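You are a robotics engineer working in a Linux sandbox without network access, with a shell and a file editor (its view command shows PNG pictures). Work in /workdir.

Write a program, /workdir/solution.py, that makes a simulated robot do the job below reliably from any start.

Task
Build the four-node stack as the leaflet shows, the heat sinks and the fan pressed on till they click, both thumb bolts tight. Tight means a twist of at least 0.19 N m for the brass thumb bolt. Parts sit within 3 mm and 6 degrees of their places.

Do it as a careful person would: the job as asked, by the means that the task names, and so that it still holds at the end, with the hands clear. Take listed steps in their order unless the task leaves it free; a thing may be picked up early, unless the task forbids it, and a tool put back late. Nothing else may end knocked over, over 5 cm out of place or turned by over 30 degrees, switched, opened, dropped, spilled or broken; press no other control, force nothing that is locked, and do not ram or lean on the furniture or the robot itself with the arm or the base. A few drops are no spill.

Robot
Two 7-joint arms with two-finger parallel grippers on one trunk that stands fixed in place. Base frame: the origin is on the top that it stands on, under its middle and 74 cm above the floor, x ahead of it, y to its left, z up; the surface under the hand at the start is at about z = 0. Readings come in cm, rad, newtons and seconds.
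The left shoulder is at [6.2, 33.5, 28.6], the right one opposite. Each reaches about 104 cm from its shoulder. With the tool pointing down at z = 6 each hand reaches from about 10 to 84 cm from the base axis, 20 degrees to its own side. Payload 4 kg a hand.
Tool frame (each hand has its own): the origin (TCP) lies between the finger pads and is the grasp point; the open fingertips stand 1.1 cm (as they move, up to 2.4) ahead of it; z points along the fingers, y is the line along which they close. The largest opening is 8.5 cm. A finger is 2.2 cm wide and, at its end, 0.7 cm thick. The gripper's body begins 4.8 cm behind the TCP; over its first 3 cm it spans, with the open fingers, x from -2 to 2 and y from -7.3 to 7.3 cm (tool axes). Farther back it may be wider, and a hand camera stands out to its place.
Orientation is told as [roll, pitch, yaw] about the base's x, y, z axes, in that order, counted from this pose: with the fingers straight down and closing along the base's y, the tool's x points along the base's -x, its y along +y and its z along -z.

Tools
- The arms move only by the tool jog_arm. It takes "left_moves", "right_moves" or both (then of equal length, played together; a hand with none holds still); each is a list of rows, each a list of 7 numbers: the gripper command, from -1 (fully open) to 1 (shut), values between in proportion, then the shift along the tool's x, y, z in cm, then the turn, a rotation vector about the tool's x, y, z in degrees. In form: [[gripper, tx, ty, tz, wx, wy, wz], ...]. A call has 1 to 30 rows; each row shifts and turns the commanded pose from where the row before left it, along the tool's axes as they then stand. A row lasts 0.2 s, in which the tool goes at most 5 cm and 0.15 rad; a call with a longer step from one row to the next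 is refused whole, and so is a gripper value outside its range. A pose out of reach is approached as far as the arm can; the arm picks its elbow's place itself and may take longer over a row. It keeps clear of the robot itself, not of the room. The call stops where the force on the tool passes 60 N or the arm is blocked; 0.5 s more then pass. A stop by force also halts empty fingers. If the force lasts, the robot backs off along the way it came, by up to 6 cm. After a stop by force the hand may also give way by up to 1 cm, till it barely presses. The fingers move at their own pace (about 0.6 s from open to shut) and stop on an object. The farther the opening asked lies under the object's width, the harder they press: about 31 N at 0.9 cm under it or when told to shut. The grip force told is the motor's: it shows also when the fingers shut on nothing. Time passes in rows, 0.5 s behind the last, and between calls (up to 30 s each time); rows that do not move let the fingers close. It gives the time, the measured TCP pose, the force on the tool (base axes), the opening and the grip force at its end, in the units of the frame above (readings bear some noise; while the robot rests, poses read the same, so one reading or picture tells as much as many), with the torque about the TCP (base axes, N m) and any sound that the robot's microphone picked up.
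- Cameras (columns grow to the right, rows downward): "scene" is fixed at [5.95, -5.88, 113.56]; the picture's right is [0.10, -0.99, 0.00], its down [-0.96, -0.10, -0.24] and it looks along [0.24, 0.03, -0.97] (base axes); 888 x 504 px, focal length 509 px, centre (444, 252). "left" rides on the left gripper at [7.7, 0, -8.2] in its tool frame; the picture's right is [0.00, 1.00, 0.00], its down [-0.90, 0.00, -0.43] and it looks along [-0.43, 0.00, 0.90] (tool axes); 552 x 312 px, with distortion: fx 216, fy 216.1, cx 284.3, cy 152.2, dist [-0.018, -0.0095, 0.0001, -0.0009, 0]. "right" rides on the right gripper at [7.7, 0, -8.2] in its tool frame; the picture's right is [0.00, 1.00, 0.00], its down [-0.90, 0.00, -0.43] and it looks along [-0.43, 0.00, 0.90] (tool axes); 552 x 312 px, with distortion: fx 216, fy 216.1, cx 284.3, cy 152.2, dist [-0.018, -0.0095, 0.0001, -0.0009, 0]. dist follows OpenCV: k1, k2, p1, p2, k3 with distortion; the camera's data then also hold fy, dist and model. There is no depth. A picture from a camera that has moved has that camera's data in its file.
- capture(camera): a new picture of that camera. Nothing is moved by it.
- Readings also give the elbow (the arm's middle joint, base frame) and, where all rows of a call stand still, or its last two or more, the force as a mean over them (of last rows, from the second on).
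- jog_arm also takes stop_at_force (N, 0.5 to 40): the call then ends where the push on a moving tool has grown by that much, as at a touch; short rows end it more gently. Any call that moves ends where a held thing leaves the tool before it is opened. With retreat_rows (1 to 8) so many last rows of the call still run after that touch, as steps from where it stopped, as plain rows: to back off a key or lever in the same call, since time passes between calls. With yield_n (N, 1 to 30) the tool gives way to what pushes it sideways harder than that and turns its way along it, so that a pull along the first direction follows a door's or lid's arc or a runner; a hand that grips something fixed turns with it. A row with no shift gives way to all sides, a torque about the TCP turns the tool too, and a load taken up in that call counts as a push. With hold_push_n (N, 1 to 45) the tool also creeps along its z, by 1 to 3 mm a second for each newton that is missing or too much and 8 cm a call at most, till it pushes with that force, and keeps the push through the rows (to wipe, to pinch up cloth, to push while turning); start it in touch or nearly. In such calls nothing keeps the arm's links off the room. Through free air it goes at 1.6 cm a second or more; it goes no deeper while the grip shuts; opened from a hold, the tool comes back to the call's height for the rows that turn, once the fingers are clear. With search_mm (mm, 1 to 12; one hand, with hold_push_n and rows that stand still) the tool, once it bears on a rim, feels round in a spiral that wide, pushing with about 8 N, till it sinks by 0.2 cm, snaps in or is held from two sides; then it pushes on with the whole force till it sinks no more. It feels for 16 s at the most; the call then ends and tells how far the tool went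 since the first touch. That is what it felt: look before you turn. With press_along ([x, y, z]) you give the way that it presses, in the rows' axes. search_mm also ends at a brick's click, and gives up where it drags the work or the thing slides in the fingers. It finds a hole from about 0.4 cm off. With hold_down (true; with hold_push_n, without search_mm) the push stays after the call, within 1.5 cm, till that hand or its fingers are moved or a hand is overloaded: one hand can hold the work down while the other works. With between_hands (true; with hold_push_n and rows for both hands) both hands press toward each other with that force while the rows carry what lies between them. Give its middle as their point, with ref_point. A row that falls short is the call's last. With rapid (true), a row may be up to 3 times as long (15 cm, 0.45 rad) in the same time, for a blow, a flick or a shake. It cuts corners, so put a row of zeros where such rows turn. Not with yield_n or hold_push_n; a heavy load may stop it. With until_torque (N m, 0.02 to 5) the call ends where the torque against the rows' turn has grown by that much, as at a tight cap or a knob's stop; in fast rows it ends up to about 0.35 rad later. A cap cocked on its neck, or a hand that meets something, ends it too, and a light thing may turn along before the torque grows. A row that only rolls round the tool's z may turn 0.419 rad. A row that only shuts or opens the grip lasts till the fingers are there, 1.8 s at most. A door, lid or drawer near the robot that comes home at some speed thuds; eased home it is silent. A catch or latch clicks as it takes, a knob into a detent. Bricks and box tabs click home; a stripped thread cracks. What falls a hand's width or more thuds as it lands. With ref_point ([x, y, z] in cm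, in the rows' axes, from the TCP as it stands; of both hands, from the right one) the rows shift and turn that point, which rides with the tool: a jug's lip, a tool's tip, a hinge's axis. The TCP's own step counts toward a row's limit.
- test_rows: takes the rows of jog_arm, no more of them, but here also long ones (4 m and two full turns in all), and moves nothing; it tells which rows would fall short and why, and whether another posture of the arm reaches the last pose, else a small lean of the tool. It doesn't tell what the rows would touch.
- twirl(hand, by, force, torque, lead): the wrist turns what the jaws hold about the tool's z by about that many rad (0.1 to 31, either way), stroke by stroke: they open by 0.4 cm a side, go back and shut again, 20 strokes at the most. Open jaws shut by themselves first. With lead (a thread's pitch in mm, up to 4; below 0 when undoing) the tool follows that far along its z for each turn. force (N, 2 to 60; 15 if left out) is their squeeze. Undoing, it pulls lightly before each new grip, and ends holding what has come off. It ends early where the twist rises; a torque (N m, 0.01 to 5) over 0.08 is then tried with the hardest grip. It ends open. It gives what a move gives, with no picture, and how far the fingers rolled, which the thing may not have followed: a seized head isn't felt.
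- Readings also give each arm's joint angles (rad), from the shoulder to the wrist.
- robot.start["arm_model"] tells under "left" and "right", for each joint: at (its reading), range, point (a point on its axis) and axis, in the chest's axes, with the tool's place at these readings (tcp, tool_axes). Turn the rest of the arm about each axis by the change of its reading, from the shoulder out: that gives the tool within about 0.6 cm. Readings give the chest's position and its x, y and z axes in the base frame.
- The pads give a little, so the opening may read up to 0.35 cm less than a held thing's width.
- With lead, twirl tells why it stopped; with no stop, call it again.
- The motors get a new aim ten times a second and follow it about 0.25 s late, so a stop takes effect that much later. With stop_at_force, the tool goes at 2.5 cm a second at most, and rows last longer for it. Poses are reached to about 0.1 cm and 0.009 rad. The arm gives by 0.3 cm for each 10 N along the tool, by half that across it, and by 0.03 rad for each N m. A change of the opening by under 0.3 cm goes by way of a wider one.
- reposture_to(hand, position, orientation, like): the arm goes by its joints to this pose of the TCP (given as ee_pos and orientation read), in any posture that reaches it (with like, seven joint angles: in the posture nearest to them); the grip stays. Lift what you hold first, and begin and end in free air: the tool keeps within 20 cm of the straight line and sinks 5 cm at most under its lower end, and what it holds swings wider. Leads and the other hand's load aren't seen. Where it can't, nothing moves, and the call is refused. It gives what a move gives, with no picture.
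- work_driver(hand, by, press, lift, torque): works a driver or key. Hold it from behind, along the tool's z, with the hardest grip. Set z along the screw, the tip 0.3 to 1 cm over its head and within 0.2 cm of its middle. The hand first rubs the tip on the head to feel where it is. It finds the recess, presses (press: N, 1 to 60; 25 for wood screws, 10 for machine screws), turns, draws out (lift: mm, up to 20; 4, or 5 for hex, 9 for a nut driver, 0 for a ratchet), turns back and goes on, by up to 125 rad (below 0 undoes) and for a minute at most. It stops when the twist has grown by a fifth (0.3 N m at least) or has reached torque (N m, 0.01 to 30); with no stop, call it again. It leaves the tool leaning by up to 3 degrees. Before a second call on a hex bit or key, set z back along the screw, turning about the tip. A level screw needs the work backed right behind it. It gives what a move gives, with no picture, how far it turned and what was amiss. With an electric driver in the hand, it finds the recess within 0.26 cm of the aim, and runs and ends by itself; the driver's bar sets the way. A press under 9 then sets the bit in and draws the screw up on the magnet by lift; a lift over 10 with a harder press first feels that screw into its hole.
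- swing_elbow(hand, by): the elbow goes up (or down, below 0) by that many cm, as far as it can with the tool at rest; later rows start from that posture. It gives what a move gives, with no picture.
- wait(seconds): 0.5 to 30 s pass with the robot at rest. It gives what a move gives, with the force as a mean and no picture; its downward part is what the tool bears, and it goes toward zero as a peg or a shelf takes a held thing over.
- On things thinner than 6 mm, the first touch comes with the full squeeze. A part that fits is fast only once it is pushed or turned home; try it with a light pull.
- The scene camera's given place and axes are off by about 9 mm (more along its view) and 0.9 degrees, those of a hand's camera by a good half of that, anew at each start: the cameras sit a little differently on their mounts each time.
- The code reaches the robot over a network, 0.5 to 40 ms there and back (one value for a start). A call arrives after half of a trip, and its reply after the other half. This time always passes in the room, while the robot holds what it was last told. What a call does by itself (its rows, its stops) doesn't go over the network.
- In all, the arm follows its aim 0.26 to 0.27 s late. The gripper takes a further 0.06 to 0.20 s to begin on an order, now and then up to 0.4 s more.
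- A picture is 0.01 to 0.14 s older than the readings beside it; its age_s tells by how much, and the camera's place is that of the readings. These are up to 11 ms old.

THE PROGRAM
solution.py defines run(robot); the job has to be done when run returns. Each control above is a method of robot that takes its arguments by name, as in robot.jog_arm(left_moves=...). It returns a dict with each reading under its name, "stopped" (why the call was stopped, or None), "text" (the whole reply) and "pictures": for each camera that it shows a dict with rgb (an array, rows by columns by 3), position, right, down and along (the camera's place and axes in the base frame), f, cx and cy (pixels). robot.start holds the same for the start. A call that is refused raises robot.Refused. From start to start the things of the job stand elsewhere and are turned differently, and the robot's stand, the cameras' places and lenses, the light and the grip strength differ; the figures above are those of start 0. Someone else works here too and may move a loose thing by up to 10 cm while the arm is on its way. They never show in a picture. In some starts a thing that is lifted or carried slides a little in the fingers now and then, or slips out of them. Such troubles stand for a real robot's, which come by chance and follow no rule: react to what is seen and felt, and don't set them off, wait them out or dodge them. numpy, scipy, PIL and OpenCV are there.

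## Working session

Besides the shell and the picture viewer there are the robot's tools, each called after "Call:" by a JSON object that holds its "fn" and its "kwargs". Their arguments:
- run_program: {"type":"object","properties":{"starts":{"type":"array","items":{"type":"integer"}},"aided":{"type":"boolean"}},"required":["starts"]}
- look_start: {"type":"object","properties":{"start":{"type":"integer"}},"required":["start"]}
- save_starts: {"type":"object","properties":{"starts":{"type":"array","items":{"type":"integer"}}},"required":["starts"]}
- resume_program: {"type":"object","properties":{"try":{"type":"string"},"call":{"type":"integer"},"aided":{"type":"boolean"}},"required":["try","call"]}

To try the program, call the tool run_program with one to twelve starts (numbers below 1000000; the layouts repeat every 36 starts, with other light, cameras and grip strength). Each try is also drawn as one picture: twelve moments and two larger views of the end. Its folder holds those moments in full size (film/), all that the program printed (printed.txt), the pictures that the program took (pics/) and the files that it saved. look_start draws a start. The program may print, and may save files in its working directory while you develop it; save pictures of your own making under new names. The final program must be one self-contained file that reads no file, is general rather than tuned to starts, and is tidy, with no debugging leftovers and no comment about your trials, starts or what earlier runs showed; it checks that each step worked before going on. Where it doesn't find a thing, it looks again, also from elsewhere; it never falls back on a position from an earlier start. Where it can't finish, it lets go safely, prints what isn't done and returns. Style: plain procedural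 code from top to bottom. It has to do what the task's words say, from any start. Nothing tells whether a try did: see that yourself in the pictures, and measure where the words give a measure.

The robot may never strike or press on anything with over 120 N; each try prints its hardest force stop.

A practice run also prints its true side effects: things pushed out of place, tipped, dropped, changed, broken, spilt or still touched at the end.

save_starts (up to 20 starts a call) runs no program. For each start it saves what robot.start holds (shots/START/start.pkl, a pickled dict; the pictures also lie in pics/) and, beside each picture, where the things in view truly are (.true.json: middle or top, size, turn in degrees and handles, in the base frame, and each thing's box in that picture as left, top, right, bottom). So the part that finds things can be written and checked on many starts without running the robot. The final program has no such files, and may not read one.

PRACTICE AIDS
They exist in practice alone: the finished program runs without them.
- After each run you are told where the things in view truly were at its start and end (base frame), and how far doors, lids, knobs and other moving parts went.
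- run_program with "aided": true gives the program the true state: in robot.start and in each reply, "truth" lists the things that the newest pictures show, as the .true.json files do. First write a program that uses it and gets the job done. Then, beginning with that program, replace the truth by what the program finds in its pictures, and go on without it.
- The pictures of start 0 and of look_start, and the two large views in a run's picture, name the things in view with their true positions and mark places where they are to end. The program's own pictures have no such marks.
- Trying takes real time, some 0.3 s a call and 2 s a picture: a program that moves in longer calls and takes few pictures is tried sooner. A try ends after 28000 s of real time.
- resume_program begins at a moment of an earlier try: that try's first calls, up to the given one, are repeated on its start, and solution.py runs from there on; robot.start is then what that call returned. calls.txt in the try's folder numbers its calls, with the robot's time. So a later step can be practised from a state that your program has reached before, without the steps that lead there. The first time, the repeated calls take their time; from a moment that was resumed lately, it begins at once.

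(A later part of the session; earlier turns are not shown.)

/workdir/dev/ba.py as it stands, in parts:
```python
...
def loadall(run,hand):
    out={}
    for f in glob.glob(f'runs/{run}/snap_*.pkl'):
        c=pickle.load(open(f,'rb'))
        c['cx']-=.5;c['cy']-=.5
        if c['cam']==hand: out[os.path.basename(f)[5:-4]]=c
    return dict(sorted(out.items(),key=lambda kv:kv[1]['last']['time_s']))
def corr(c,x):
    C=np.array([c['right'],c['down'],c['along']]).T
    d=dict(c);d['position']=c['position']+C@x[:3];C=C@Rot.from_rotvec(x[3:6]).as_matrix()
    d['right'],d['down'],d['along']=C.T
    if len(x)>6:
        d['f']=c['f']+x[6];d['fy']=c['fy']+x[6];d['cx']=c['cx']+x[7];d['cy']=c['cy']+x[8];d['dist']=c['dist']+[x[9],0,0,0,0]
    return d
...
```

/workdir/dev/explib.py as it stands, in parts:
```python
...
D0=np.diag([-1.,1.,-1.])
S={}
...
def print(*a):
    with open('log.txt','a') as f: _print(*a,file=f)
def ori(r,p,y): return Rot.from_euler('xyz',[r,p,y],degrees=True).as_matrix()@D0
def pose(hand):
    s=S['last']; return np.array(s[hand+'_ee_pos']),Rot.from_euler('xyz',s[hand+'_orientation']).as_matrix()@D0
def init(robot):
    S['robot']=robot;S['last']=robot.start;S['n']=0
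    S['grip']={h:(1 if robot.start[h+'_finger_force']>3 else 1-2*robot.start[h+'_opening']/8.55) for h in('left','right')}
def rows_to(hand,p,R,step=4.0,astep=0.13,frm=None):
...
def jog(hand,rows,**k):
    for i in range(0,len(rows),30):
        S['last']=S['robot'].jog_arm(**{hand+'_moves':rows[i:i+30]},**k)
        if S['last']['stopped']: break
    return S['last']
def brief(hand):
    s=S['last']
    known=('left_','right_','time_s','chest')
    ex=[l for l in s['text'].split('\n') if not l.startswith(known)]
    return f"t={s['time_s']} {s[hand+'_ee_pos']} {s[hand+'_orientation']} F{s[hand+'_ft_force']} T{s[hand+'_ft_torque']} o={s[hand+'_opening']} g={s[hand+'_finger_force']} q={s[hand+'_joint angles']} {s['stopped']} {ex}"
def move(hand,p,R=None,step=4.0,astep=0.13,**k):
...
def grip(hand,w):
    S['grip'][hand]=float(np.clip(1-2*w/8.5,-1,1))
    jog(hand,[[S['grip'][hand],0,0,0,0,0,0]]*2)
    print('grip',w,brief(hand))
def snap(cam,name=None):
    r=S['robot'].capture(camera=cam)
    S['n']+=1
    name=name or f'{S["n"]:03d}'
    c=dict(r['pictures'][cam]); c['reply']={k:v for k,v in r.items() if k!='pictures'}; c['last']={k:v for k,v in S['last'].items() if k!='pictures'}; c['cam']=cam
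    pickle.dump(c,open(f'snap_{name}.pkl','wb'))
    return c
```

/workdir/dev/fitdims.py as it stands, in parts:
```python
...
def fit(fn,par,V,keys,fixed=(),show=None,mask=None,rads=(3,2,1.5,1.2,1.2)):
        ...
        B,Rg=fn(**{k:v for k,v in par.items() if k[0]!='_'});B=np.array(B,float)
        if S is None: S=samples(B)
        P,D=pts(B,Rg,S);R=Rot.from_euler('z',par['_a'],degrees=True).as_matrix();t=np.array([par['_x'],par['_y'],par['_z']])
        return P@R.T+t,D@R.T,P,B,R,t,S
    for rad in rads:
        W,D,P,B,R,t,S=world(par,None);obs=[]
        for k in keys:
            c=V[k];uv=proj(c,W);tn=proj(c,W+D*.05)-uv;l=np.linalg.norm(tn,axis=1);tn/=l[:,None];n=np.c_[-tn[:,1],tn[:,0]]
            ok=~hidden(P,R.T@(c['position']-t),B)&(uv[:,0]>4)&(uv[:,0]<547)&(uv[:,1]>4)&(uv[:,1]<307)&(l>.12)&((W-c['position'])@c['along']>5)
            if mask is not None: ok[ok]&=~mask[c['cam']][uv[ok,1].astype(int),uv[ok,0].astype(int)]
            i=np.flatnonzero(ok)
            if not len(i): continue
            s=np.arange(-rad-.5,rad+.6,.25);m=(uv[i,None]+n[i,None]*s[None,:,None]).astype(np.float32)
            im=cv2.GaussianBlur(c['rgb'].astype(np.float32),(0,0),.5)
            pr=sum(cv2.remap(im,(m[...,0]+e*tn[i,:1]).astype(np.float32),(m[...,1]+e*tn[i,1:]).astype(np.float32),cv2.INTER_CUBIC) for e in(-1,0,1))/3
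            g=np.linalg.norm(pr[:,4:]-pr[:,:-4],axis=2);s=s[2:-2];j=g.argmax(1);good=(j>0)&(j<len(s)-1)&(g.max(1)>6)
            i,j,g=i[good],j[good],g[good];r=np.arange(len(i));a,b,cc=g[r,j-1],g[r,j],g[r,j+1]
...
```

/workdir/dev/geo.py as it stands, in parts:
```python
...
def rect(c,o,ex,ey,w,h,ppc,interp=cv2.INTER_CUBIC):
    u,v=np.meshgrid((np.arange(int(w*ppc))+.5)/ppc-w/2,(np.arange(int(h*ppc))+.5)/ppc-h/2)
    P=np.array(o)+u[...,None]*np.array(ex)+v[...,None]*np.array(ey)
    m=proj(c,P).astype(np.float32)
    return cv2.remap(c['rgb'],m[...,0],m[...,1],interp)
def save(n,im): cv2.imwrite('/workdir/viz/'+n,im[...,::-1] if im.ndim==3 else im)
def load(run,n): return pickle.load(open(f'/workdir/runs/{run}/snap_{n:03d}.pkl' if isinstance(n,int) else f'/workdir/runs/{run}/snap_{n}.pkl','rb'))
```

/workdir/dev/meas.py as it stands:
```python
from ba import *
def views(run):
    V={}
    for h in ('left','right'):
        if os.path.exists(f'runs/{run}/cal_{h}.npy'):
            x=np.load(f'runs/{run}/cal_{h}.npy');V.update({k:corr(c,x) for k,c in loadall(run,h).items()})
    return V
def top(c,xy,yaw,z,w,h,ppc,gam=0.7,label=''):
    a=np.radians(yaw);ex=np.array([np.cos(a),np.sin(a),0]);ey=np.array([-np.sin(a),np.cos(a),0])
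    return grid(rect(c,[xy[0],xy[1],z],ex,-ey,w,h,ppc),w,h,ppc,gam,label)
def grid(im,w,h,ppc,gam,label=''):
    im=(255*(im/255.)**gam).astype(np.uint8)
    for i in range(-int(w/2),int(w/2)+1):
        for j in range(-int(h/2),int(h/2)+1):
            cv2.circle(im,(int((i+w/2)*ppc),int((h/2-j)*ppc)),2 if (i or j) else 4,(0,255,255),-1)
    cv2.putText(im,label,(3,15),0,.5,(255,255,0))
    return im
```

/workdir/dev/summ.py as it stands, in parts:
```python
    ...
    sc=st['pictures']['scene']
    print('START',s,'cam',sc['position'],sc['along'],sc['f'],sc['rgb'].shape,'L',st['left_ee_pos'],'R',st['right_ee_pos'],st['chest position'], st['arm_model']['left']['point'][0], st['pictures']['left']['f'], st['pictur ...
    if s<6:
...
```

```bash
cd /workdir && cat > dev/kin.py <<'E'
ARM={}
def pose_of(position,rotation):
    T=np.eye(4);T[:3,:3]=rotation;T[:3,3]=position;return T
def turns(axis,angles):
    angles=np.asarray(angles,float)
    c,s=np.cos(angles),np.sin(angles);R=np.zeros(angles.shape+(3,3));i,j=(axis+1)%3,(axis+2)%3
    R[...,axis,axis]=1;R[...,i,i]=c;R[...,j,j]=c;R[...,i,j]=-s;R[...,j,i]=s;return R
def learn_arm(start,hand):
    m=start['arm_model'][hand];P=np.array(m['point']+[m['tcp']]);A=np.array(m['axis']);R=np.array(m['tool_axes']).T
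    for i in range(6,-1,-1):
        Q=Rot.from_rotvec(-A[i]/np.linalg.norm(A[i])*m['at'][i]).as_matrix()
        P[i+1:]=P[i]+(P[i+1:]-P[i])@Q.T;A[i+1:]=A[i+1:]@Q.T;R=Q@R
    ARM[hand]=dict(P=P+start['chest position'],sign=np.sign(A.sum(1)),tool=np.round(R),limit=np.array(m['range'])[:,1])
def ik(hand,T,q3):
    a=ARM[hand];P=a['P'];T=T.reshape(-1,4,4);a3=q3*a['sign'][2]+np.zeros(len(T))
    L1=P[3,2]-P[1,2];L2=P[5,2]-P[3,2];o1=P[2,1]-P[0,1];o2=P[5,1]-P[2,1]
    W=T[:,:3,3]-T[:,:3,2]*(P[7,2]-P[5,2])-[P[0,0],P[0,1],P[1,2]]
    A,B=2*L1*L2,2*o1*L2*np.sin(a3);C=(W**2).sum(1)-L1**2-L2**2-o1**2-o2**2-2*o1*o2*np.cos(a3)
    a4=np.arctan2(B,A)+np.arccos(np.clip(C/np.hypot(A,B),-1,1))
    w=np.einsum('nij,nj->ni',turns(2,a3),np.c_[L2*np.sin(a4),o2+0*a4,L2*np.cos(a4)])+[0,o1,L1]
    out=np.sqrt(np.maximum(W[:,0]**2+W[:,1]**2-w[:,1]**2,0))
    a1=np.arctan2(W[:,1],W[:,0])-np.arctan2(w[:,1],out);a2=np.arctan2(out,W[:,2])-np.arctan2(w[:,0],w[:,2])
    M=(turns(2,a1)@turns(1,a2)@turns(2,a3)@turns(1,a4)).transpose(0,2,1)@T[:,:3,:3]@a['tool'].T
    return np.c_[a1,a2,a3,a4,np.arctan2(M[:,1,2],M[:,0,2]),np.arccos(np.clip(M[:,2,2],-1,1)),np.arctan2(M[:,2,1],-M[:,2,0])]*a['sign']
def repo(hand,p,R,q3=0):
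    q=ik(hand,pose_of(p,R),q3)[0]
    try:
        S['last']=S['robot'].reposture_to(hand=hand,position=list(map(float,p)),orientation=Rot.from_matrix(R@D0).as_euler('xyz').tolist(),like=q.tolist())
        S['cmd'+hand]=(np.array(p,float),R)
        print('repo',hand,np.round(p,2),q.round(3),'->',brief(hand))
    except S['robot'].Refused as e: print('REFUSED',np.round(p,2),q.round(3),e)
def cmove(hand,p,R=None,step=4.,astep=.13,**k):
    frm=S['cmd'+hand]
    if R is None: R=frm[1]
    r=jog(hand,rows_to(hand,p,R,step,astep,frm),**k);S['cmd'+hand]=(np.array(p,float),R)
    print('cmove',hand,np.round(p,2),'->',brief(hand));return r
CAM=Rot.from_euler('xyz',[-25.5,0,90],degrees=True).as_matrix()
def campose(hand):
    c=S['robot'].capture(camera=hand)['pictures'][hand];R=np.array([c['right'],c['down'],c['along']]).T@CAM.T
    p=c['position']-R@[7.7,0,-8.14];print('   cam',p.round(3),Rot.from_matrix(R@D0).as_euler('xyz').round(4));return p,R
E
cat > dev/e3.py <<'E'
def run(robot):
    init(robot)
    for h in ('left','right'): learn_arm(robot.start,h)
    repo('right',[36,-28,35],ori(0,0,40))
    h='left'
    repo(h,[35,5,25],ori(0,0,30));campose(h)
    S['last']=robot.wait(seconds=1);print(brief(h));campose(h)
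    repo(h,[30,0,10],ori(0,0,200));campose(h)
    cmove(h,[30,0,10]);campose(h)
    cmove(h,[30,0,10]);campose(h)
    for d in (0.02,0.04,0.06,0.1,0.2,0.1,0.05,0):
        cmove(h,[30+d,d,10]);campose(h)
    cmove(h,[30,0,5],step=1);campose(h)
    cmove(h,[30,0,10],step=4);campose(h)
    cmove(h,[30,10,10],step=4);campose(h)
    cmove(h,[30,10,10],step=4);campose(h)
    cmove(h,[30,10,10],ori(0,0,200.2),step=4);campose(h)
    cmove(h,[30,10,10],ori(0,0,200.4),step=4);campose(h)
    cmove(h,[30,10,10],ori(0,0,200),step=4);campose(h)
    repo(h,[26,0,4],ori(0,0,100),.5);campose(h)
    repo(h,[26,1,4],ori(0,0,100),0);campose(h)
    grip(h,0)
    cmove(h,[26,1,2],step=.1,stop_at_force=3);campose(h)
    jog(h,[[1,0,0,0,0,0,0]]*3);print(brief(h));campose(h)
    jog(h,[[1,0,0,-1,0,0,0]]);print(brief(h));campose(h)
    jog(h,[[1,0,0,.5,0,0,0]]*4,stop_at_force=15);print(brief(h));campose(h)
    jog(h,[[1,0,0,0,0,0,0]]*3);print(brief(h));campose(h)
    jog(h,[[1,0,0.5,0,0,0,0]]*4,hold_push_n=15);print(brief(h));campose(h)
    jog(h,[[1,0,0,-2,0,0,0]]);print(brief(h));campose(h)
    for w in (0,1,2,3,4,5,6,7,8,8.5):
        grip(h,w);snap(h,f'g{w}')
    repo('left',[40,10,20],ori(0,-60,-90),0)
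    for i,(y,w) in enumerate(((30,8.5),(90,8.5),(180,8.5),(180,3),(180,0))):
        repo('right',[40,-12,8],ori(0,0,y+10),0);grip('right',w);snap('left',f'other{i}')
E
cat dev/explib.py dev/kin.py dev/e3.py > solution.py
```

```text
(no output)
```

Call:
{"fn": "run_program", "kwargs": {"starts": [0], "aided": true}}

```text
start 0: the program ran to its end; ended at 89 s after 96 calls; force stops 0; side effects: none; picture: runs/006_start0/film.png
truly, at the start (base frame, cm): stack base middle [25.5, -1.1, 1.0], turned -4.0 degrees; blue deck middle [41.5, 30.1, 1.7], turned -88.0 degrees; node board middle [16.6, -17.8, 0.8], turned -35.0 degrees; silver drive middle [34.0, 11.9, 1.1], turned 71.0 degrees; green deck middle [16.3, 16.5, 1.7], turned -101.0 degrees; node board middle [22.5, -35.2, 2.2], turned 114.0 degrees; silver drive middle [40.6, -19.6, 1.1], turned -90.0 degrees; yellow deck middle [26.5, 31.4, 1.7], turned -90.0 degrees; node board middle [34.2, -39.3, 0.8], turned -12.0 degrees; silver drive middle [47.7, -18.6, 1.6], turned 3.0 degrees; red deck middle [45.6, 14.6, 1.7], turned 179.0 degrees; node board middle [31.5, -19.3, 2.4], turned -37.0 degrees; silver drive middle [46.0, -35.3, 1.1], turned -102.0 degrees; white roof middle [43.9, 1.0, 0.6], turned -94.0 degrees; black heat sink middle [59.8, -28.7, 0.7], turned 47.0 degrees; black heat sink middle [68.5, -29.0, 0.7], turned -88.0 degrees
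truly, at the end (base frame, cm): stack base middle [25.5, -1.1, 1.0], turned -4.0 degrees; blue deck middle [41.5, 30.1, 1.7], turned -88.0 degrees; node board middle [16.6, -17.8, 0.8], turned -35.0 degrees; silver drive middle [34.0, 11.9, 1.1], turned 71.0 degrees; green deck middle [16.3, 16.5, 1.7], turned -101.0 degrees; node board middle [22.5, -35.2, 2.2], turned 114.0 degrees; silver drive middle [40.6, -19.6, 1.1], turned -90.0 degrees; yellow deck middle [26.5, 31.4, 1.7], turned -90.0 degrees; node board middle [34.2, -39.3, 0.8], turned -12.0 degrees; silver drive middle [47.7, -18.6, 1.6], turned 3.0 degrees; red deck middle [45.6, 14.6, 1.7], turned 179.0 degrees; node board middle [31.5, -19.3, 2.4], turned -37.0 degrees; silver drive middle [46.0, -35.3, 1.1], turned -102.0 degrees; white roof middle [43.9, 1.0, 0.6], turned -94.0 degrees; black heat sink middle [11.0, -26.9, 0.7], turned -96.0 degrees; black heat sink middle [59.8, -28.7, 0.7], turned 47.0 degrees
```

```bash
cd /workdir && sed -E "s/ ?\"(left|right) joints allow[^\"]*\"//; s/ T\[[^]]*\]//; s/ None \[\]//; s/, /,/g; s/  +/ /g" runs/006_start0/log.txt | sed -E '/^(cmove|grip|t=)/s/ q=\[[^]]*\]//' | cut -c1-420
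```

```text
repo right [ 36 -28 35] [ 0.161 -0.016 -0. 1.737 -0. 1.421 -2.605] -> t=5.6 [36.03,-28.02,34.99] [0.0,0.0,0.696] F[-0.9,-0.5,0.2] o=8.54 g=0.0 q=[-0.023,-0.01,-0.18,1.731,-0.002,1.421,-2.602]
repo left [35 5 25] [0.765 0.282 0. 1.717 0. 1.143 1.853] -> t=8.4 [34.98,4.97,25.0] [-0.003,-0.002,0.524] F[0.0,0.0,-0.2] o=8.52 g=0.1 q=[0.768,0.279,0.002,1.719,0.0,1.138,1.852]
 cam [35.004 4.962 25.002] [-0.003 -0.0015 0.5231]
t=10.0 [35.01,4.96,24.98] [-0.002,0.0,0.524] F[0.6,-0.1,-0.5] o=8.52 g=0.1
 cam [35.018 4.952 24.979] [-0.002 -0.0011 0.5225]
repo left [30 0 10] [ 0.939 0.516 0. 1.934 0. 0.691 -1.288] -> t=19.8 [30.0,0.02,9.98] [0.0,-0.002,-2.796] F[-0.4,-0.3,0.4] o=8.52 g=0.2 q=[0.949,0.517,0.017,1.936,-0.016,0.691,-1.269]
 cam [29.987 0.049 9.99 ] [-6.0000e-04 -2.0000e-04 -2.7979e+00]
cmove left [30 0 10] -> t=20.6 [30.01,0.02,9.98] [0.0,-0.002,-2.798] F[0.5,-0.2,-0.3] o=8.52 g=0.1
 cam [29.987 0.05 9.99 ] [-5.000e-04 -2.000e-04 -2.798e+00]
cmove left [30 0 10] -> t=21.4 [30.01,0.02,9.99] [0.0,-0.002,-2.798] F[0.1,0.6,-1.1] o=8.52 g=0.0
 cam [29.987 0.049 9.992] [-5.000e-04 -2.000e-04 -2.798e+00]
cmove left [3.002e+01 2.000e-02 1.000e+01] -> t=22.2 [30.0,0.02,9.98] [0.0,-0.002,-2.798] F[0.5,0.4,0.1] o=8.52 g=0.1
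 cam [29.987 0.05 9.99 ] [-5.000e-04 -2.000e-04 -2.798e+00]
cmove left [30.04 0.04 10. ] -> t=22.9 [30.0,0.02,9.98] [0.0,-0.002,-2.798] F[0.4,-0.2,-0.3] o=8.52 g=0.1
 cam [29.987 0.049 9.99 ] [-5.000e-04 -2.000e-04 -2.798e+00]
cmove left [30.06 0.06 10. ] -> t=23.7 [30.13,0.04,9.99] [0.0,-0.002,-2.796] F[0.4,0.3,0.2] o=8.52 g=0.1
 cam [30.108 0.036 9.972] [-2.000e-04 -3.000e-04 -2.798e+00]
cmove left [30.1 0.1 10. ] -> t=24.5 [30.11,0.04,9.98] [0.0,-0.002,-2.798] F[0.6,-0.1,0.4] o=8.52 g=0.0
 cam [30.098 0.04 9.972] [-4.0000e-04 -2.0000e-04 -2.7982e+00]
cmove left [30.2 0.2 10. ] -> t=25.3 [30.23,0.18,9.98] [0.0,-0.001,-2.796] F[0.1,0.6,-0.9] o=8.52 g=0.1
 cam [30.237 0.204 9.963] [-1.0000e-04 -4.0000e-04 -2.7978e+00]
cmove left [30.1 0.1 10. ] -> t=26.1 [30.1,0.17,9.98] [0.0,-0.002,-2.798] F[-0.2,-0.2,0.7] o=8.52 g=0.1
 cam [30.099 0.161 9.968] [-3.0000e-04 2.0000e-04 -2.7983e+00]
cmove left [30.05 0.05 10. ] -> t=26.9 [30.12,0.03,10.01] [0.0,-0.002,-2.798] F[-0.7,-0.9,0.8] o=8.52 g=0.1
 cam [30.137 0.052 9.99 ] [-4.0000e-04 -0.0000e+00 -2.7984e+00]
cmove left [30 0 10] -> t=27.7 [30.01,0.06,10.04] [0.0,-0.002,-2.798] F[0.2,0.4,-0.2] o=8.52 g=0.1
 cam [30.008 0.063 10.02 ] [-4.0000e-04 0.0000e+00 -2.7986e+00]
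cmove left [30 0 5] -> t=29.3 [29.95,0.02,5.02] [-0.002,-0.001,-2.796] F[0.0,0.2,0.1] o=8.52 g=0.1
 cam [29.95 0.031 5.015] [-2.1000e-03 -6.0000e-04 -2.7981e+00]
cmove left [30 0 10] -> t=30.3 [30.0,0.04,10.08] [0.002,0.0,-2.796] F[-0.7,0.6,-0.3] o=8.52 g=0.0
 cam [29.979 0.05 10.055] [ 1.1000e-03 7.0000e-04 -2.7981e+00]
cmove left [30 10 10] -> t=31.5 [30.04,10.08,10.01] [0.004,-0.002,-2.796] F[-0.3,0.3,1.0] o=8.52 g=0.1
 cam [30.039 10.075 9.977] [ 2.6000e-03 -1.0000e-03 -2.7982e+00]
cmove left [30 10 10] -> t=32.3 [30.05,10.04,9.98] [0.0,-0.002,-2.798] F[-0.4,-0.7,-0.7] o=8.52 g=0.0
 cam [30.048 10.041 9.97 ] [-4.0000e-04 0.0000e+00 -2.7984e+00]
cmove left [30 10 10] -> t=33.1 [30.05,10.04,9.97] [0.0,-0.002,-2.787] F[-0.6,-0.5,0.5] o=8.52 g=0.1
 cam [30.028 10.028 9.953] [-6.0000e-04 -4.0000e-04 -2.7894e+00]
cmove left [30 10 10] -> t=33.9 [30.05,10.03,9.97] [0.0,-0.002,-2.789] F[-0.6,0.6,0.5] o=8.52 g=0.1
 cam [30.029 10.028 9.952] [-5.0000e-04 -3.0000e-04 -2.7896e+00]
cmove left [30 10 10] -> t=34.6 [30.05,10.03,9.97] [0.0,-0.002,-2.789] F[0.0,-0.4,-0.1] o=8.52 g=0.0
 cam [30.029 10.028 9.952] [-5.0000e-04 -3.0000e-04 -2.7896e+00]
repo left [26 0 4] [ 1.377 0.654 0.5 2.068 -0.582 0.559 0.937] -> t=41.1 [25.95,-0.02,4.04] [0.002,-0.002,1.742] F[0.0,-0.9,0.0] o=8.52 g=0.0 q=[1.342,0.646,0.449,2.063,-0.527,0.548,0.887]
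 cam [25.973 -0.029 4.043] [ 0.0018 -0.0029 1.7402]
repo left [26 1 4] [1.009 0.605 0. 2.082 0. 0.455 0.387] -> t=43.5 [25.99,1.05,4.0] [0.002,0.0,1.742] F[-0.8,-0.7,0.4] o=8.52 g=0.1 q=[1.016,0.604,0.014,2.084,-0.024,0.454,0.417]
 cam [26.007 1.081 3.994] [1.9000e-03 8.0000e-04 1.7403e+00]
grip 0 t=45.1 [25.97,1.04,4.0] [0.002,0.002,1.742] F[0.3,-0.7,-0.1] o=0.02 g=24.7
cmove left [26 1 2] -> t=46.5 [25.99,1.03,3.8] [0.002,0.0,1.742] F[0.4,0.5,0.2] o=0.02 g=24.7 stopped in row 4 (left hand): the force on the tool changed by as much as was asked; the commanded pose now lies on the row's line,as far along as the tool got [,"stopped in row 4 (left hand): the force on the tool changed by as much as was asked; the commanded pose now lies on the row's line,as far along as the tool got"]
 cam [26.011 1.043 3.805] [1.7000e-03 6.0000e-04 1.7399e+00]
t=47.6 [25.98,1.03,3.8] [0.002,0.002,1.742] F[-0.2,0.3,-0.2] o=0.02 g=24.8
 cam [26.012 1.042 3.805] [1.7000e-03 7.0000e-04 1.7399e+00]
t=48.4 [26.01,1.0,4.82] [0.002,0.002,1.742] F[0.2,0.7,0.1] o=0.02 g=24.9
 cam [25.983 1.046 4.849] [1.4000e-03 1.5000e-03 1.7402e+00]
t=50.0 [26.02,1.0,3.77] [0.004,0.0,1.742] F[-0.8,0.6,1.5] o=0.02 g=25.1 stopped in row 4 (left hand): the force on the tool changed by as much as was asked; the commanded pose now lies on the row's line,as far along as the tool got [,"stopped in row 4 (left hand): the force on the tool changed by as much as was asked; the commanded pose now lies on the row's line,as far along as the tool got"]
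 cam [26.047 1.016 3.778] [1.9000e-03 2.0000e-04 1.7402e+00]
t=51.2 [26.03,1.0,3.77] [0.004,0.0,1.742] F[0.0,0.7,0.3] o=0.02 g=24.8
 cam [26.057 1.013 3.786] [1.7000e-03 5.0000e-04 1.7404e+00]
t=52.5 [24.7,0.53,3.79] [-0.012,0.005,1.747] F[6.6,2.0,15.1] o=0.02 g=20.4
 cam [24.696 0.551 3.792] [-0.013 0.0038 1.7448]
t=53.3 [24.16,0.62,5.04] [-0.004,0.005,1.745] F[0.6,0.0,0.5] o=0.02 g=25.1
 cam [24.171 0.635 5.045] [-0.0046 0.0045 1.7447]
grip 0 t=54.3 [24.15,0.62,5.03] [-0.004,0.004,1.747] F[-0.1,0.7,0.0] o=0.02 g=25.5
grip 1 t=55.5 [24.15,0.62,5.03] [-0.004,0.004,1.747] F[-0.3,-0.4,0.6] o=1.02 g=0.0
grip 2 t=56.7 [24.13,0.65,5.04] [-0.004,0.004,1.747] F[0.1,-0.4,-0.3] o=2.01 g=0.0
grip 3 t=57.9 [24.13,0.65,5.04] [-0.004,0.004,1.747] F[0.6,-0.5,-0.5] o=2.99 g=0.0
grip 4 t=59.1 [24.13,0.65,5.03] [-0.004,0.004,1.747] F[0.0,0.8,0.5] o=4.01 g=0.0
grip 5 t=60.3 [24.13,0.65,5.03] [-0.004,0.004,1.747] F[0.1,-0.1,0.2] o=4.98 g=0.1
grip 6 t=61.5 [24.13,0.65,5.13] [-0.004,0.004,1.747] F[0.0,0.1,-0.2] o=5.99 g=0.0
grip 7 t=62.7 [24.13,0.65,5.13] [-0.004,0.004,1.747] F[-0.1,0.3,-0.5] o=6.99 g=0.0
grip 8 t=63.9 [24.13,0.65,5.12] [-0.004,0.004,1.747] F[-0.9,0.1,0.6] o=7.97 g=0.1
grip 8.5 t=65.1 [24.13,0.65,5.12] [-0.004,0.004,1.747] F[-0.1,0.2,0.3] o=8.48 g=0.1
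repo left [40 10 20] [-0.115 0.55 0. 2.193 -1.25 1.135 -0.439] -> t=69.4 [40.01,10.01,19.97] [0.0,-1.047,-1.571] F[0.2,0.2,-0.8] o=8.48 g=0.1 q=[-0.113,0.552,0.002,2.194,-1.253,1.136,-0.436]
repo right [ 40 -12 8] [ 0.55 0.544 -0. 1.981 -0. 0.617 -2.994] -> t=72.5 [40.02,-11.98,8.03] [0.0,0.0,0.696] F[-0.7,0.3,-0.2] o=8.54 g=0.0 q=[0.597,0.543,0.063,1.981,-0.054,0.618,-2.944]
grip 8.5 t=73.4 [40.0,-11.98,8.03] [0.0,0.0,0.696] F[0.0,-0.7,0.3] o=8.54 g=0.0
repo right [ 40 -12 8] [ 0.55 0.544 -0. 1.981 -0. 0.617 -1.947] -> t=77.1 [40.01,-12.0,8.03] [0.002,-0.002,1.746] F[0.9,-0.4,0.4] o=8.54 g=0.1 q=[0.546,0.545,-0.003,1.977,-0.002,0.62,-1.944]
grip 8.5 t=78.1 [40.01,-11.99,8.03] [0.002,-0.002,1.746] F[-0.4,-0.5,0.4] o=8.54 g=0.2
repo right [ 40 -12 8] [ 0.55 0.544 -0. 1.981 -0. 0.617 -0.376] -> t=83.3 [39.97,-11.99,8.0] [0.0,-0.002,-2.968] F[-0.4,-0.1,-0.2] o=8.54 g=0.0 q=[0.548,0.545,-0.002,1.979,0.0,0.618,-0.379]
grip 8.5 t=84.3 [39.99,-12.02,8.0] [0.0,-0.002,-2.968] F[-0.4,0.1,0.5] o=8.54 g=0.0
repo right [ 40 -12 8] [ 0.55 0.544 -0. 1.981 -0. 0.617 -0.376] -> t=85.1 [40.0,-12.02,8.0] [0.0,-0.002,-2.968] F[-0.2,-0.1,0.5] o=8.54 g=0.1 q=[0.548,0.545,-0.002,1.979,0.002,0.618,-0.379]
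grip 3 t=86.4 [40.0,-12.02,8.0] [0.0,-0.002,-2.968] F[0.2,0.3,0.2] o=2.97 g=0.0
repo right [ 40 -12 8] [ 0.55 0.544 -0. 1.981 -0. 0.617 -0.376] -> t=87.2 [40.0,-12.02,8.0] [0.0,-0.002,-2.968] F[-0.3,0.2,0.3] o=2.97 g=0.1 q=[0.548,0.545,-0.002,1.979,0.002,0.618,-0.379]
grip 0 t=88.6 [40.0,-12.02,8.0] [0.0,-0.002,-2.968] F[-0.1,-0.8,1.4] o=0.0 g=23.0
```

```bash
cd /workdir && python3 - <<'E'
s=open('dev/explib.py').read()
s=s.replace("ex=[l for l in s['text'].split('\\n') if not l.startswith(known)]","ex=[l for l in s['text'].split('\\n') if not l.startswith(known+('left joints','right joints','stopped in'))]").replace(" q={s[hand+'_joint angles']} {s['stopped']}"," {(s['stopped'] or '')[:60]}")
open('dev/explib.py','w').write(s)
E
cat > dev/e4.py <<'E'
def P(x,y,z,a): return pose_of([x,y,z],turns(2,np.radians(a)))
def G(x,y,z,a): return pose_of([x,y,z],ori(0,0,a))
def up(T,d): return T[:3,3]+[0,0,d]
def pick(h,T,w,hi=10):
    repo(h,up(T,hi),T[:3,:3]);grip(h,w);cmove(h,up(T,1));cmove(h,up(T,0),step=.5);grip(h,0);cmove(h,up(T,hi),step=2);snap(h)
def trial(h,T,offs,f=8,hi=1.0):
    repo(h,up(T,8),T[:3,:3]);snap(h)
    for o in offs:
        p=T[:3,3]+[o[0],o[1],0]
        cmove(h,p+[0,0,hi],step=2);cmove(h,p+[0,0,hi]);a,_=pose(h)
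        jog(h,[[1,0,0,.2,0,0,0]]*int(hi/.2+4),stop_at_force=f);b,_=pose(h)
        print('TRIAL',o,(a-T[:3,3]).round(2),(b-T[:3,3]).round(2),brief(h))
        if o is not offs[-1]:
            jog(h,[[1,0,0,-.7,0,0,0]]*2);repo(h,p+[0,0,hi+.6],T[:3,:3])
    snap(h)
def release(h,w):
    grip(h,w);jog(h,[[S['grip'][h],0,0,-2,0,0,0]]*4);grip(h,8.5);snap(h)
def run(robot):
    init(robot)
    for h in ('left','right'): learn_arm(robot.start,h)
    repo('right',[36,-33,35],ori(0,0,40))
    h='left'
    repo(h,[35,5,25],ori(0,0,30))
    B=P(25.501,-1.062,0,-4.416)
    O=[(0,0),(.1,0),(-.1,0),(0,.15),(0,-.15),(.2,0),(-.2,0),(0,.3),(0.,0.01)]
    g=G(0,3.9,2.85,0);pick(h,P(45.653,14.598,0,178.585)@g,3);trial(h,B@P(0,0,1.4,0)@g,O);release(h,3)
    g=G(0,0,1.7,180);pick(h,P(31.489,-19.281,1.6,-37.45)@G(3.3,0,2.1,180),6.5);g=G(3.3,0,2.1,180)
    grip(h,7);cmove(h,up(P(31.489,-19.281,1.6,-37.45),14))
E
python3 - <<'E'
s=open('/workdir/dev/e4.py').read()
s=s[:s.index("    g=G(0,0,1.7,180)")]+'''    g=G(.3,0,1.9,180);pick(h,P(31.489,-19.281,1.6,-37.45)@g,6.3);trial(h,B@P(0,-1.7,2.2,0)@g,O[:7]+O[-1:]);release(h,6.2)
    g=G(0,0,3.5,180);pick(h,P(34.033,11.885,0,70.965-180)@g,3);trial(h,B@P(0,3.9,1.7,0)@g,O,hi=1.4);release(h,2)
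    g=G(0,0,2.4,90);pick(h,P(43.926,.979,0,-94.467)@g,7);trial(h,B@P(0,0,4.2,0)@g,O[-1:]);release(h,7)
    g=G(0,0,3.15,0);pick(h,P(55.646,25.741,0,3.19)@G(0,0,3.15,90),6.2);cmove(h,[42,15,14]);trial(h,B@P(0,0,4.5,0)@g,O[:7]+O[-1:],hi=1.2,f=4)
    for f in (6,10,15,20,25,30):
        jog(h,[[1,0,0,.2,0,0,0]]*8,stop_at_force=f);print('PRESS',f,brief(h))
    release(h,6)
    grip(h,5)
    T=B@G(-9,0,2.5,180);repo(h,up(T,10),T[:3,:3]);cmove(h,up(T,0),step=2)
    for i in range(6):
        T=B@G(-8.5+i*.5,0,2.5,180);cmove(h,up(T,0),step=.25);print('PUSH',brief(h))
    cmove(h,up(B@G(-8,0,2.5,180),0));cmove(h,up(T,10))
'''
open('/workdir/dev/e4.py','w').write(s)
E
cat dev/explib.py dev/kin.py dev/e4.py > solution.py; python3 -c "
import sys; sys.path.insert(0,'dev')
from geo import *
g=lambda n:(255*(load('006_start0',n)['rgb'][::-1,::-1]/255.)**.55).astype(np.uint8)
save('a.jpg',np.vstack([np.hstack([g(n) for n in r]) for r in (('g0','g3','g6'),('other1','other2','other4'))]))"
```

```text
(no output)
```

Call:
{"fn": "run_program", "kwargs": {"starts": [0], "aided": true}}

```text
start 0: the program ran to its end; ended at 343 s after 255 calls; force stops 0; side effects: none; picture: runs/007_start0/film.png
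truly, at the start (base frame, cm): stack base middle [25.5, -1.1, 1.0], turned -4.0 degrees; blue deck middle [41.5, 30.1, 1.7], turned -88.0 degrees; node board middle [16.6, -17.8, 0.8], turned -35.0 degrees; silver drive middle [34.0, 11.9, 1.1], turned 71.0 degrees; green deck middle [16.3, 16.5, 1.7], turned -101.0 degrees; node board middle [22.5, -35.2, 2.2], turned 114.0 degrees; silver drive middle [40.6, -19.6, 1.1], turned -90.0 degrees; yellow deck middle [26.5, 31.4, 1.7], turned -90.0 degrees; node board middle [34.2, -39.3, 0.8], turned -12.0 degrees; silver drive middle [47.7, -18.6, 1.6], turned 3.0 degrees; red deck middle [45.6, 14.6, 1.7], turned 179.0 degrees; node board middle [31.5, -19.3, 2.4], turned -37.0 degrees; silver drive middle [46.0, -35.3, 1.1], turned -102.0 degrees; white roof middle [43.9, 1.0, 0.6], turned -94.0 degrees; black heat sink middle [59.8, -28.7, 0.7], turned 47.0 degrees; black heat sink middle [68.5, -29.0, 0.7], turned -88.0 degrees
truly, at the end (base frame, cm): stack base middle [26.8, -1.2, 1.0], turned -5.0 degrees; blue deck middle [41.5, 30.1, 1.7], turned -88.0 degrees; node board middle [16.6, -17.8, 0.8], turned -35.0 degrees; green deck middle [16.3, 16.5, 1.7], turned -101.0 degrees; node board middle [22.5, -35.2, 2.2], turned 114.0 degrees; silver drive middle [40.6, -19.6, 1.1], turned -90.0 degrees; yellow deck middle [26.5, 31.4, 1.7], turned -90.0 degrees; node board middle [34.2, -39.3, 0.8], turned -12.0 degrees; silver drive middle [47.7, -18.6, 1.6], turned 3.0 degrees; red deck middle [26.7, -1.1, 3.1], turned -5.0 degrees; node board middle [26.6, -2.8, 3.0], turned -5.0 degrees; silver drive middle [46.0, -35.3, 1.1], turned -102.0 degrees; white roof middle [26.7, -1.1, 4.8], turned -5.0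 degrees; black heat sink middle [11.0, -26.9, 0.7], turned -96.0 degrees; black heat sink middle [59.8, -28.7, 0.7], turned 47.0 degrees; black heat sink middle [68.5, -29.0, 0.7], turned -88.0 degrees
```

View /workdir/viz/a.jpg

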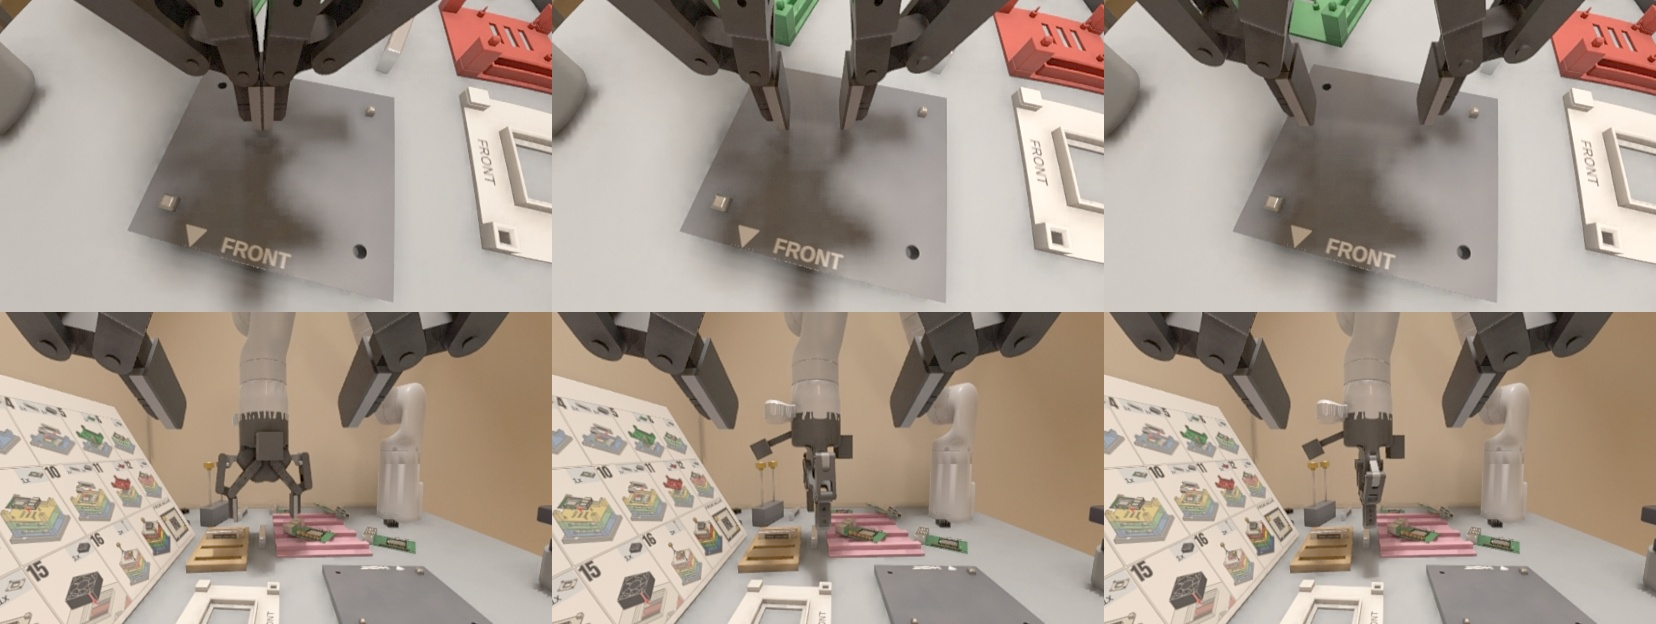

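```bash
cd /workdir && grep -E "TRIAL|PRESS|PUSH|REFUSED|grip 0|sound|click" runs/007_start0/log.txt | sed -E "s/, /,/g; s/  +/ /g; s/stopped in row ([0-9]+) \(left hand\): the force on the tool change[d ]*/STOP/; /TRIAL/s/ t=[^F]*/ /; s/ T\[[^]]*\]//" | cut -c1-260; python3 -c "
import sys; sys.path.insert(0,'dev')
from meas import *
x=np.load('runs/005_start0/cal_left.npy')
A=loadall('006_start0','left')
ims=[]
for n,ax in (('other1',1),('other2',0)):
    c=corr(A[n],x);l=c['last'];R=Rot.from_euler('xyz',l['right_orientation']).as_matrix()@np.diag([-1.,1,-1]);p=np.array(l['right_ee_pos'])
    ims.append(grid(rect(c,p-R[:,2]*10,R[:,ax],R[:,2],24,26,30),24,26,30,.5,n))
save('a.jpg',np.hstack(ims))
A=loadall('007_start0','left')
I=[cv2.resize((255*(c['rgb'][::-1,::-1]/255.)**.7).astype(np.uint8),(414,234)) for c in A.values()]
save('b.jpg',np.vstack([np.hstack(I[i+1:i+4]) for i in range(0,20,4)]))
"
```

```text
grip 0 t=20.1 [45.55,10.64,2.83] [0.0,-0.002,3.119] F[-0.2,-1.0,-0.1] o=1.81 g=31.1 []
TRIAL (0,0) [ 0.03 -0.02 1.04] [-0.07 -0.03 -0.01] F[0.4,-0.7,-0.2] o=1.81 g=30.5 STOP[]
TRIAL (0.1,0) [0.04 0.07 1.06] [ 0.02 -0.03 0.01] F[-0.1,-0.5,-0.5] o=1.81 g=31.0 STOP[]
TRIAL (-0.1,0) [-0.17 0.03 1.02] [-0.06 -0.03 -0.01] F[0.9,0.8,-0.8] o=1.81 g=30.5 STOP[]
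TRIAL (0,0.15) [0.02 0.19 0.98] [ 0.04 0.05 -0.01] F[-0.2,0.3,2.0] o=1.81 g=30.7 STOP[]
TRIAL (0,-0.15) [ 0.03 -0.12 1.08] [ 0.02 -0.07 0.33] F[0.7,1.5,-0.7] o=1.81 g=31.3 STOP[]
TRIAL (0.2,0) [ 0.25 -0.01 1. ] [ 0.04 0. -0.02] F[-2.0,-0.9,-0.2] o=1.81 g=30.9 STOP[]
TRIAL (-0.2,0) [-0.26 0.05 1.01] [-0.07 -0.03 0.28] F[1.8,0.1,-1.3] o=1.81 g=30.9 STOP[]
TRIAL (0,0.3) [-0.09 0.29 1.02] [-0.07 0.26 0.6 ] F[-0.9,-0.4,-0.4] o=1.81 g=30.7 STOP[]
TRIAL (0.0,0.01) [-0.07 0.02 1.01] [ 0.01 -0.02 0. ] F[0.2,0.3,0.4] o=1.81 g=31.0 STOP[]
grip 0 t=94.2 [31.82,-19.38,3.48] [0.003,-0.002,2.485] F[-0.3,0.8,1.9] o=5.58 g=31.3 []
TRIAL (0,0) [ 0.04 -0.06 0.99] [ 0.02 -0.07 -0.02] F[-0.1,0.2,0.7] o=5.58 g=30.6 STOP[]
TRIAL (0.1,0) [ 0.06 -0.01 0.99] [ 0.04 -0.02 0.02] F[-1.2,0.4,0.9] o=5.58 g=29.9 STOP[]
TRIAL (-0.1,0) [-0.07 0.03 1.01] [-0.09 0.04 0. ] F[0.3,-0.1,0.9] o=5.58 g=30.3 STOP[]
TRIAL (0,0.15) [0.02 0.15 1.05] [0.06 0.16 0.49] F[-0.5,-0.3,-0.5] o=5.58 g=29.9 STOP[]
TRIAL (0,-0.15) [ 0. -0.13 0.97] [ 0.04 -0.22 0.58] F[0.1,0.0,0.8] o=5.58 g=31.0 STOP[]
TRIAL (0.2,0) [ 0.2 -0.02 1.03] [0.14 0.03 0.55] F[-0.5,0.1,0.5] o=5.58 g=30.9 STOP[]
TRIAL (-0.2,0) [-0.17 -0.02 0.99] [-0.11 -0.01 -0.01] F[1.6,0.6,0.3] o=5.58 g=30.6 STOP[]
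TRIAL (0.0,0.01) [-0.02 0.03 0.95] [-0.06 -0.03 0.02] F[-0.6,0.5,1.2] o=5.58 g=30.6 STOP[]
grip 0 t=157.3 [33.98,11.97,3.45] [0.0,0.003,1.241] F[-0.3,-0.3,0.6] o=1.11 g=31.0 []
TRIAL (0,0) [0.02 0.06 1.55] [ 0.02 0.03 -0.06] F[-0.6,1.0,-1.0] o=1.1 g=30.4 STOP[]
TRIAL (0.1,0) [0.04 0.08 1.39] [ 0.02 0.05 -0.06] F[-1.2,0.0,1.7] o=1.1 g=30.9 STOP[]
TRIAL (-0.1,0) [-0.08 0.06 1.44] [-0.15 -0.01 -0.06] F[0.2,0.5,1.5] o=1.1 g=31.2 STOP[]
TRIAL (0,0.15) [-0.01 0.2 1.38] [-0.03 0.14 0.74] F[-0.8,-2.4,-0.9] o=1.1 g=31.5 STOP[]
TRIAL (0,-0.15) [ 0.02 -0.12 1.4 ] [-0.03 -0.06 0.75] F[-1.0,2.2,-0.1] o=1.1 g=30.5 STOP[]
TRIAL (0.2,0) [0.19 0.06 1.4 ] [0.16 0.05 0.89] F[0.7,-0.1,0.7] o=1.1 g=30.7 STOP[]
TRIAL (-0.2,0) [-0.18 -0.01 1.37] [-0.2 0.08 -0.07] F[0.4,0.3,0.8] o=1.1 g=30.8 STOP[]
TRIAL (0,0.3) [0.03 0.27 1.4 ] [-0.08 0.32 0.94] F[0.1,0.5,1.2] o=1.1 g=30.6 STOP[]
TRIAL (0.0,0.01) [-0.02 0.02 1.43] [-0.05 0.03 -0.07] F[-0.3,0.2,1.1] o=1.1 g=30.7 STOP[]
grip 0 t=234.1 [43.91,0.99,2.43] [-0.001,0.002,-0.075] F[0.3,-0.3,-0.3] o=5.68 g=30.5 []
TRIAL (0.0,0.01) [0.04 0.04 0.98] [ 0.05 -0.04 0.02] F[-0.2,-0.3,1.4] o=5.68 g=30.8 STOP[]
grip 0 t=258.4 [55.58,25.8,3.09] [-0.002,0.002,1.625] F[-0.3,0.4,-0.4] o=5.02 g=30.4 []
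TRIAL (0,0) [0.1 0.02 1.17] [ 0.04 0. -0.03] F[0.8,0.4,-0.7] o=5.02 g=30.8 STOP['heard: snap']
TRIAL (0.1,0) [0.11 0.03 1.23] [ 0.1 0.03 -0.07] F[-0.2,0.5,0.6] o=5.02 g=30.7 STOP[]
TRIAL (-0.1,0) [-0.13 0. 1.2 ] [-0.01 -0.02 0.3 ] F[1.9,-0.5,-1.5] o=5.02 g=31.0 STOP[]
TRIAL (0,0.15) [-0.01 0.21 1.2 ] [ 0.02 0.07 -0.04] F[-0.7,-1.2,0.0] o=5.02 g=30.6 STOP[]
TRIAL (0,-0.15) [ 0.05 -0.16 1.15] [-0. -0.09 -0.04] F[0.3,0.2,0.7] o=5.02 g=30.7 STOP[]
TRIAL (0.2,0) [0.24 0.01 1.22] [ 0.16 0. -0.05] F[-0.8,0.0,0.7] o=5.02 g=30.8 STOP[]
TRIAL (-0.2,0) [-0.18 0.07 1.14] [-0.26 0.07 0.61] F[-1.3,-0.7,-0.9] o=5.02 g=30.6 STOP[]
TRIAL (0.0,0.01) [-0.01 -0.01 1.21] [-0. 0.02 -0.05] F[0.2,-0.4,0.6] o=5.02 g=30.8 STOP[]
PRESS 6 t=308.5 [25.49,-1.02,7.6] [-0.002,0.002,-0.075] F[0.7,0.8,0.4] o=5.02 g=30.7 STOP[]
PRESS 10 t=309.8 [25.5,-0.99,7.6] [-0.002,0.002,-0.075] F[0.0,-0.7,0.4] o=5.02 g=30.7 STOP[]
PRESS 15 t=311.4 [25.51,-1.02,7.6] [-0.002,0.002,-0.075] F[-0.1,0.0,0.9] o=5.02 g=30.1 STOP[]
PRESS 20 t=313.1 [25.52,-1.02,7.6] [-0.002,0.002,-0.075] F[-0.4,0.2,0.7] o=5.02 g=30.6 STOP[]
PRESS 25 t=315.1 [25.52,-1.05,7.6] [-0.002,0.002,-0.075] F[0.6,-0.2,0.9] o=5.02 g=30.6 STOP[]
PRESS 30 t=317.6 [25.53,-1.04,7.4] [-0.002,-0.002,-0.075] F[0.2,0.1,0.1] o=5.02 g=31.0 STOP[]
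PUSH t=335.9 [17.07,-0.44,2.55] [0.002,-0.002,3.061] F[0.4,0.0,0.5] o=5.0 g=0.2 []
PUSH t=336.8 [17.44,-0.39,2.55] [0.002,-0.002,3.061] F[-2.1,0.0,0.9] o=4.96 g=0.1 []
PUSH t=338.0 [17.46,-0.41,2.53] [-0.004,-0.008,3.063] F[-12.3,0.9,3.8] o=4.99 g=0.4 []
PUSH t=338.9 [17.75,-0.37,2.56] [-0.001,-0.011,3.058] F[-15.1,0.7,5.2] o=4.99 g=0.1 []
PUSH t=339.9 [18.3,-0.43,2.57] [-0.001,-0.011,3.056] F[-12.9,2.9,3.2] o=4.99 g=0.3 []
PUSH t=341.1 [18.73,-0.48,2.56] [-0.002,-0.012,3.055] F[-13.9,0.9,5.2] o=5.06 g=1.4 []
```

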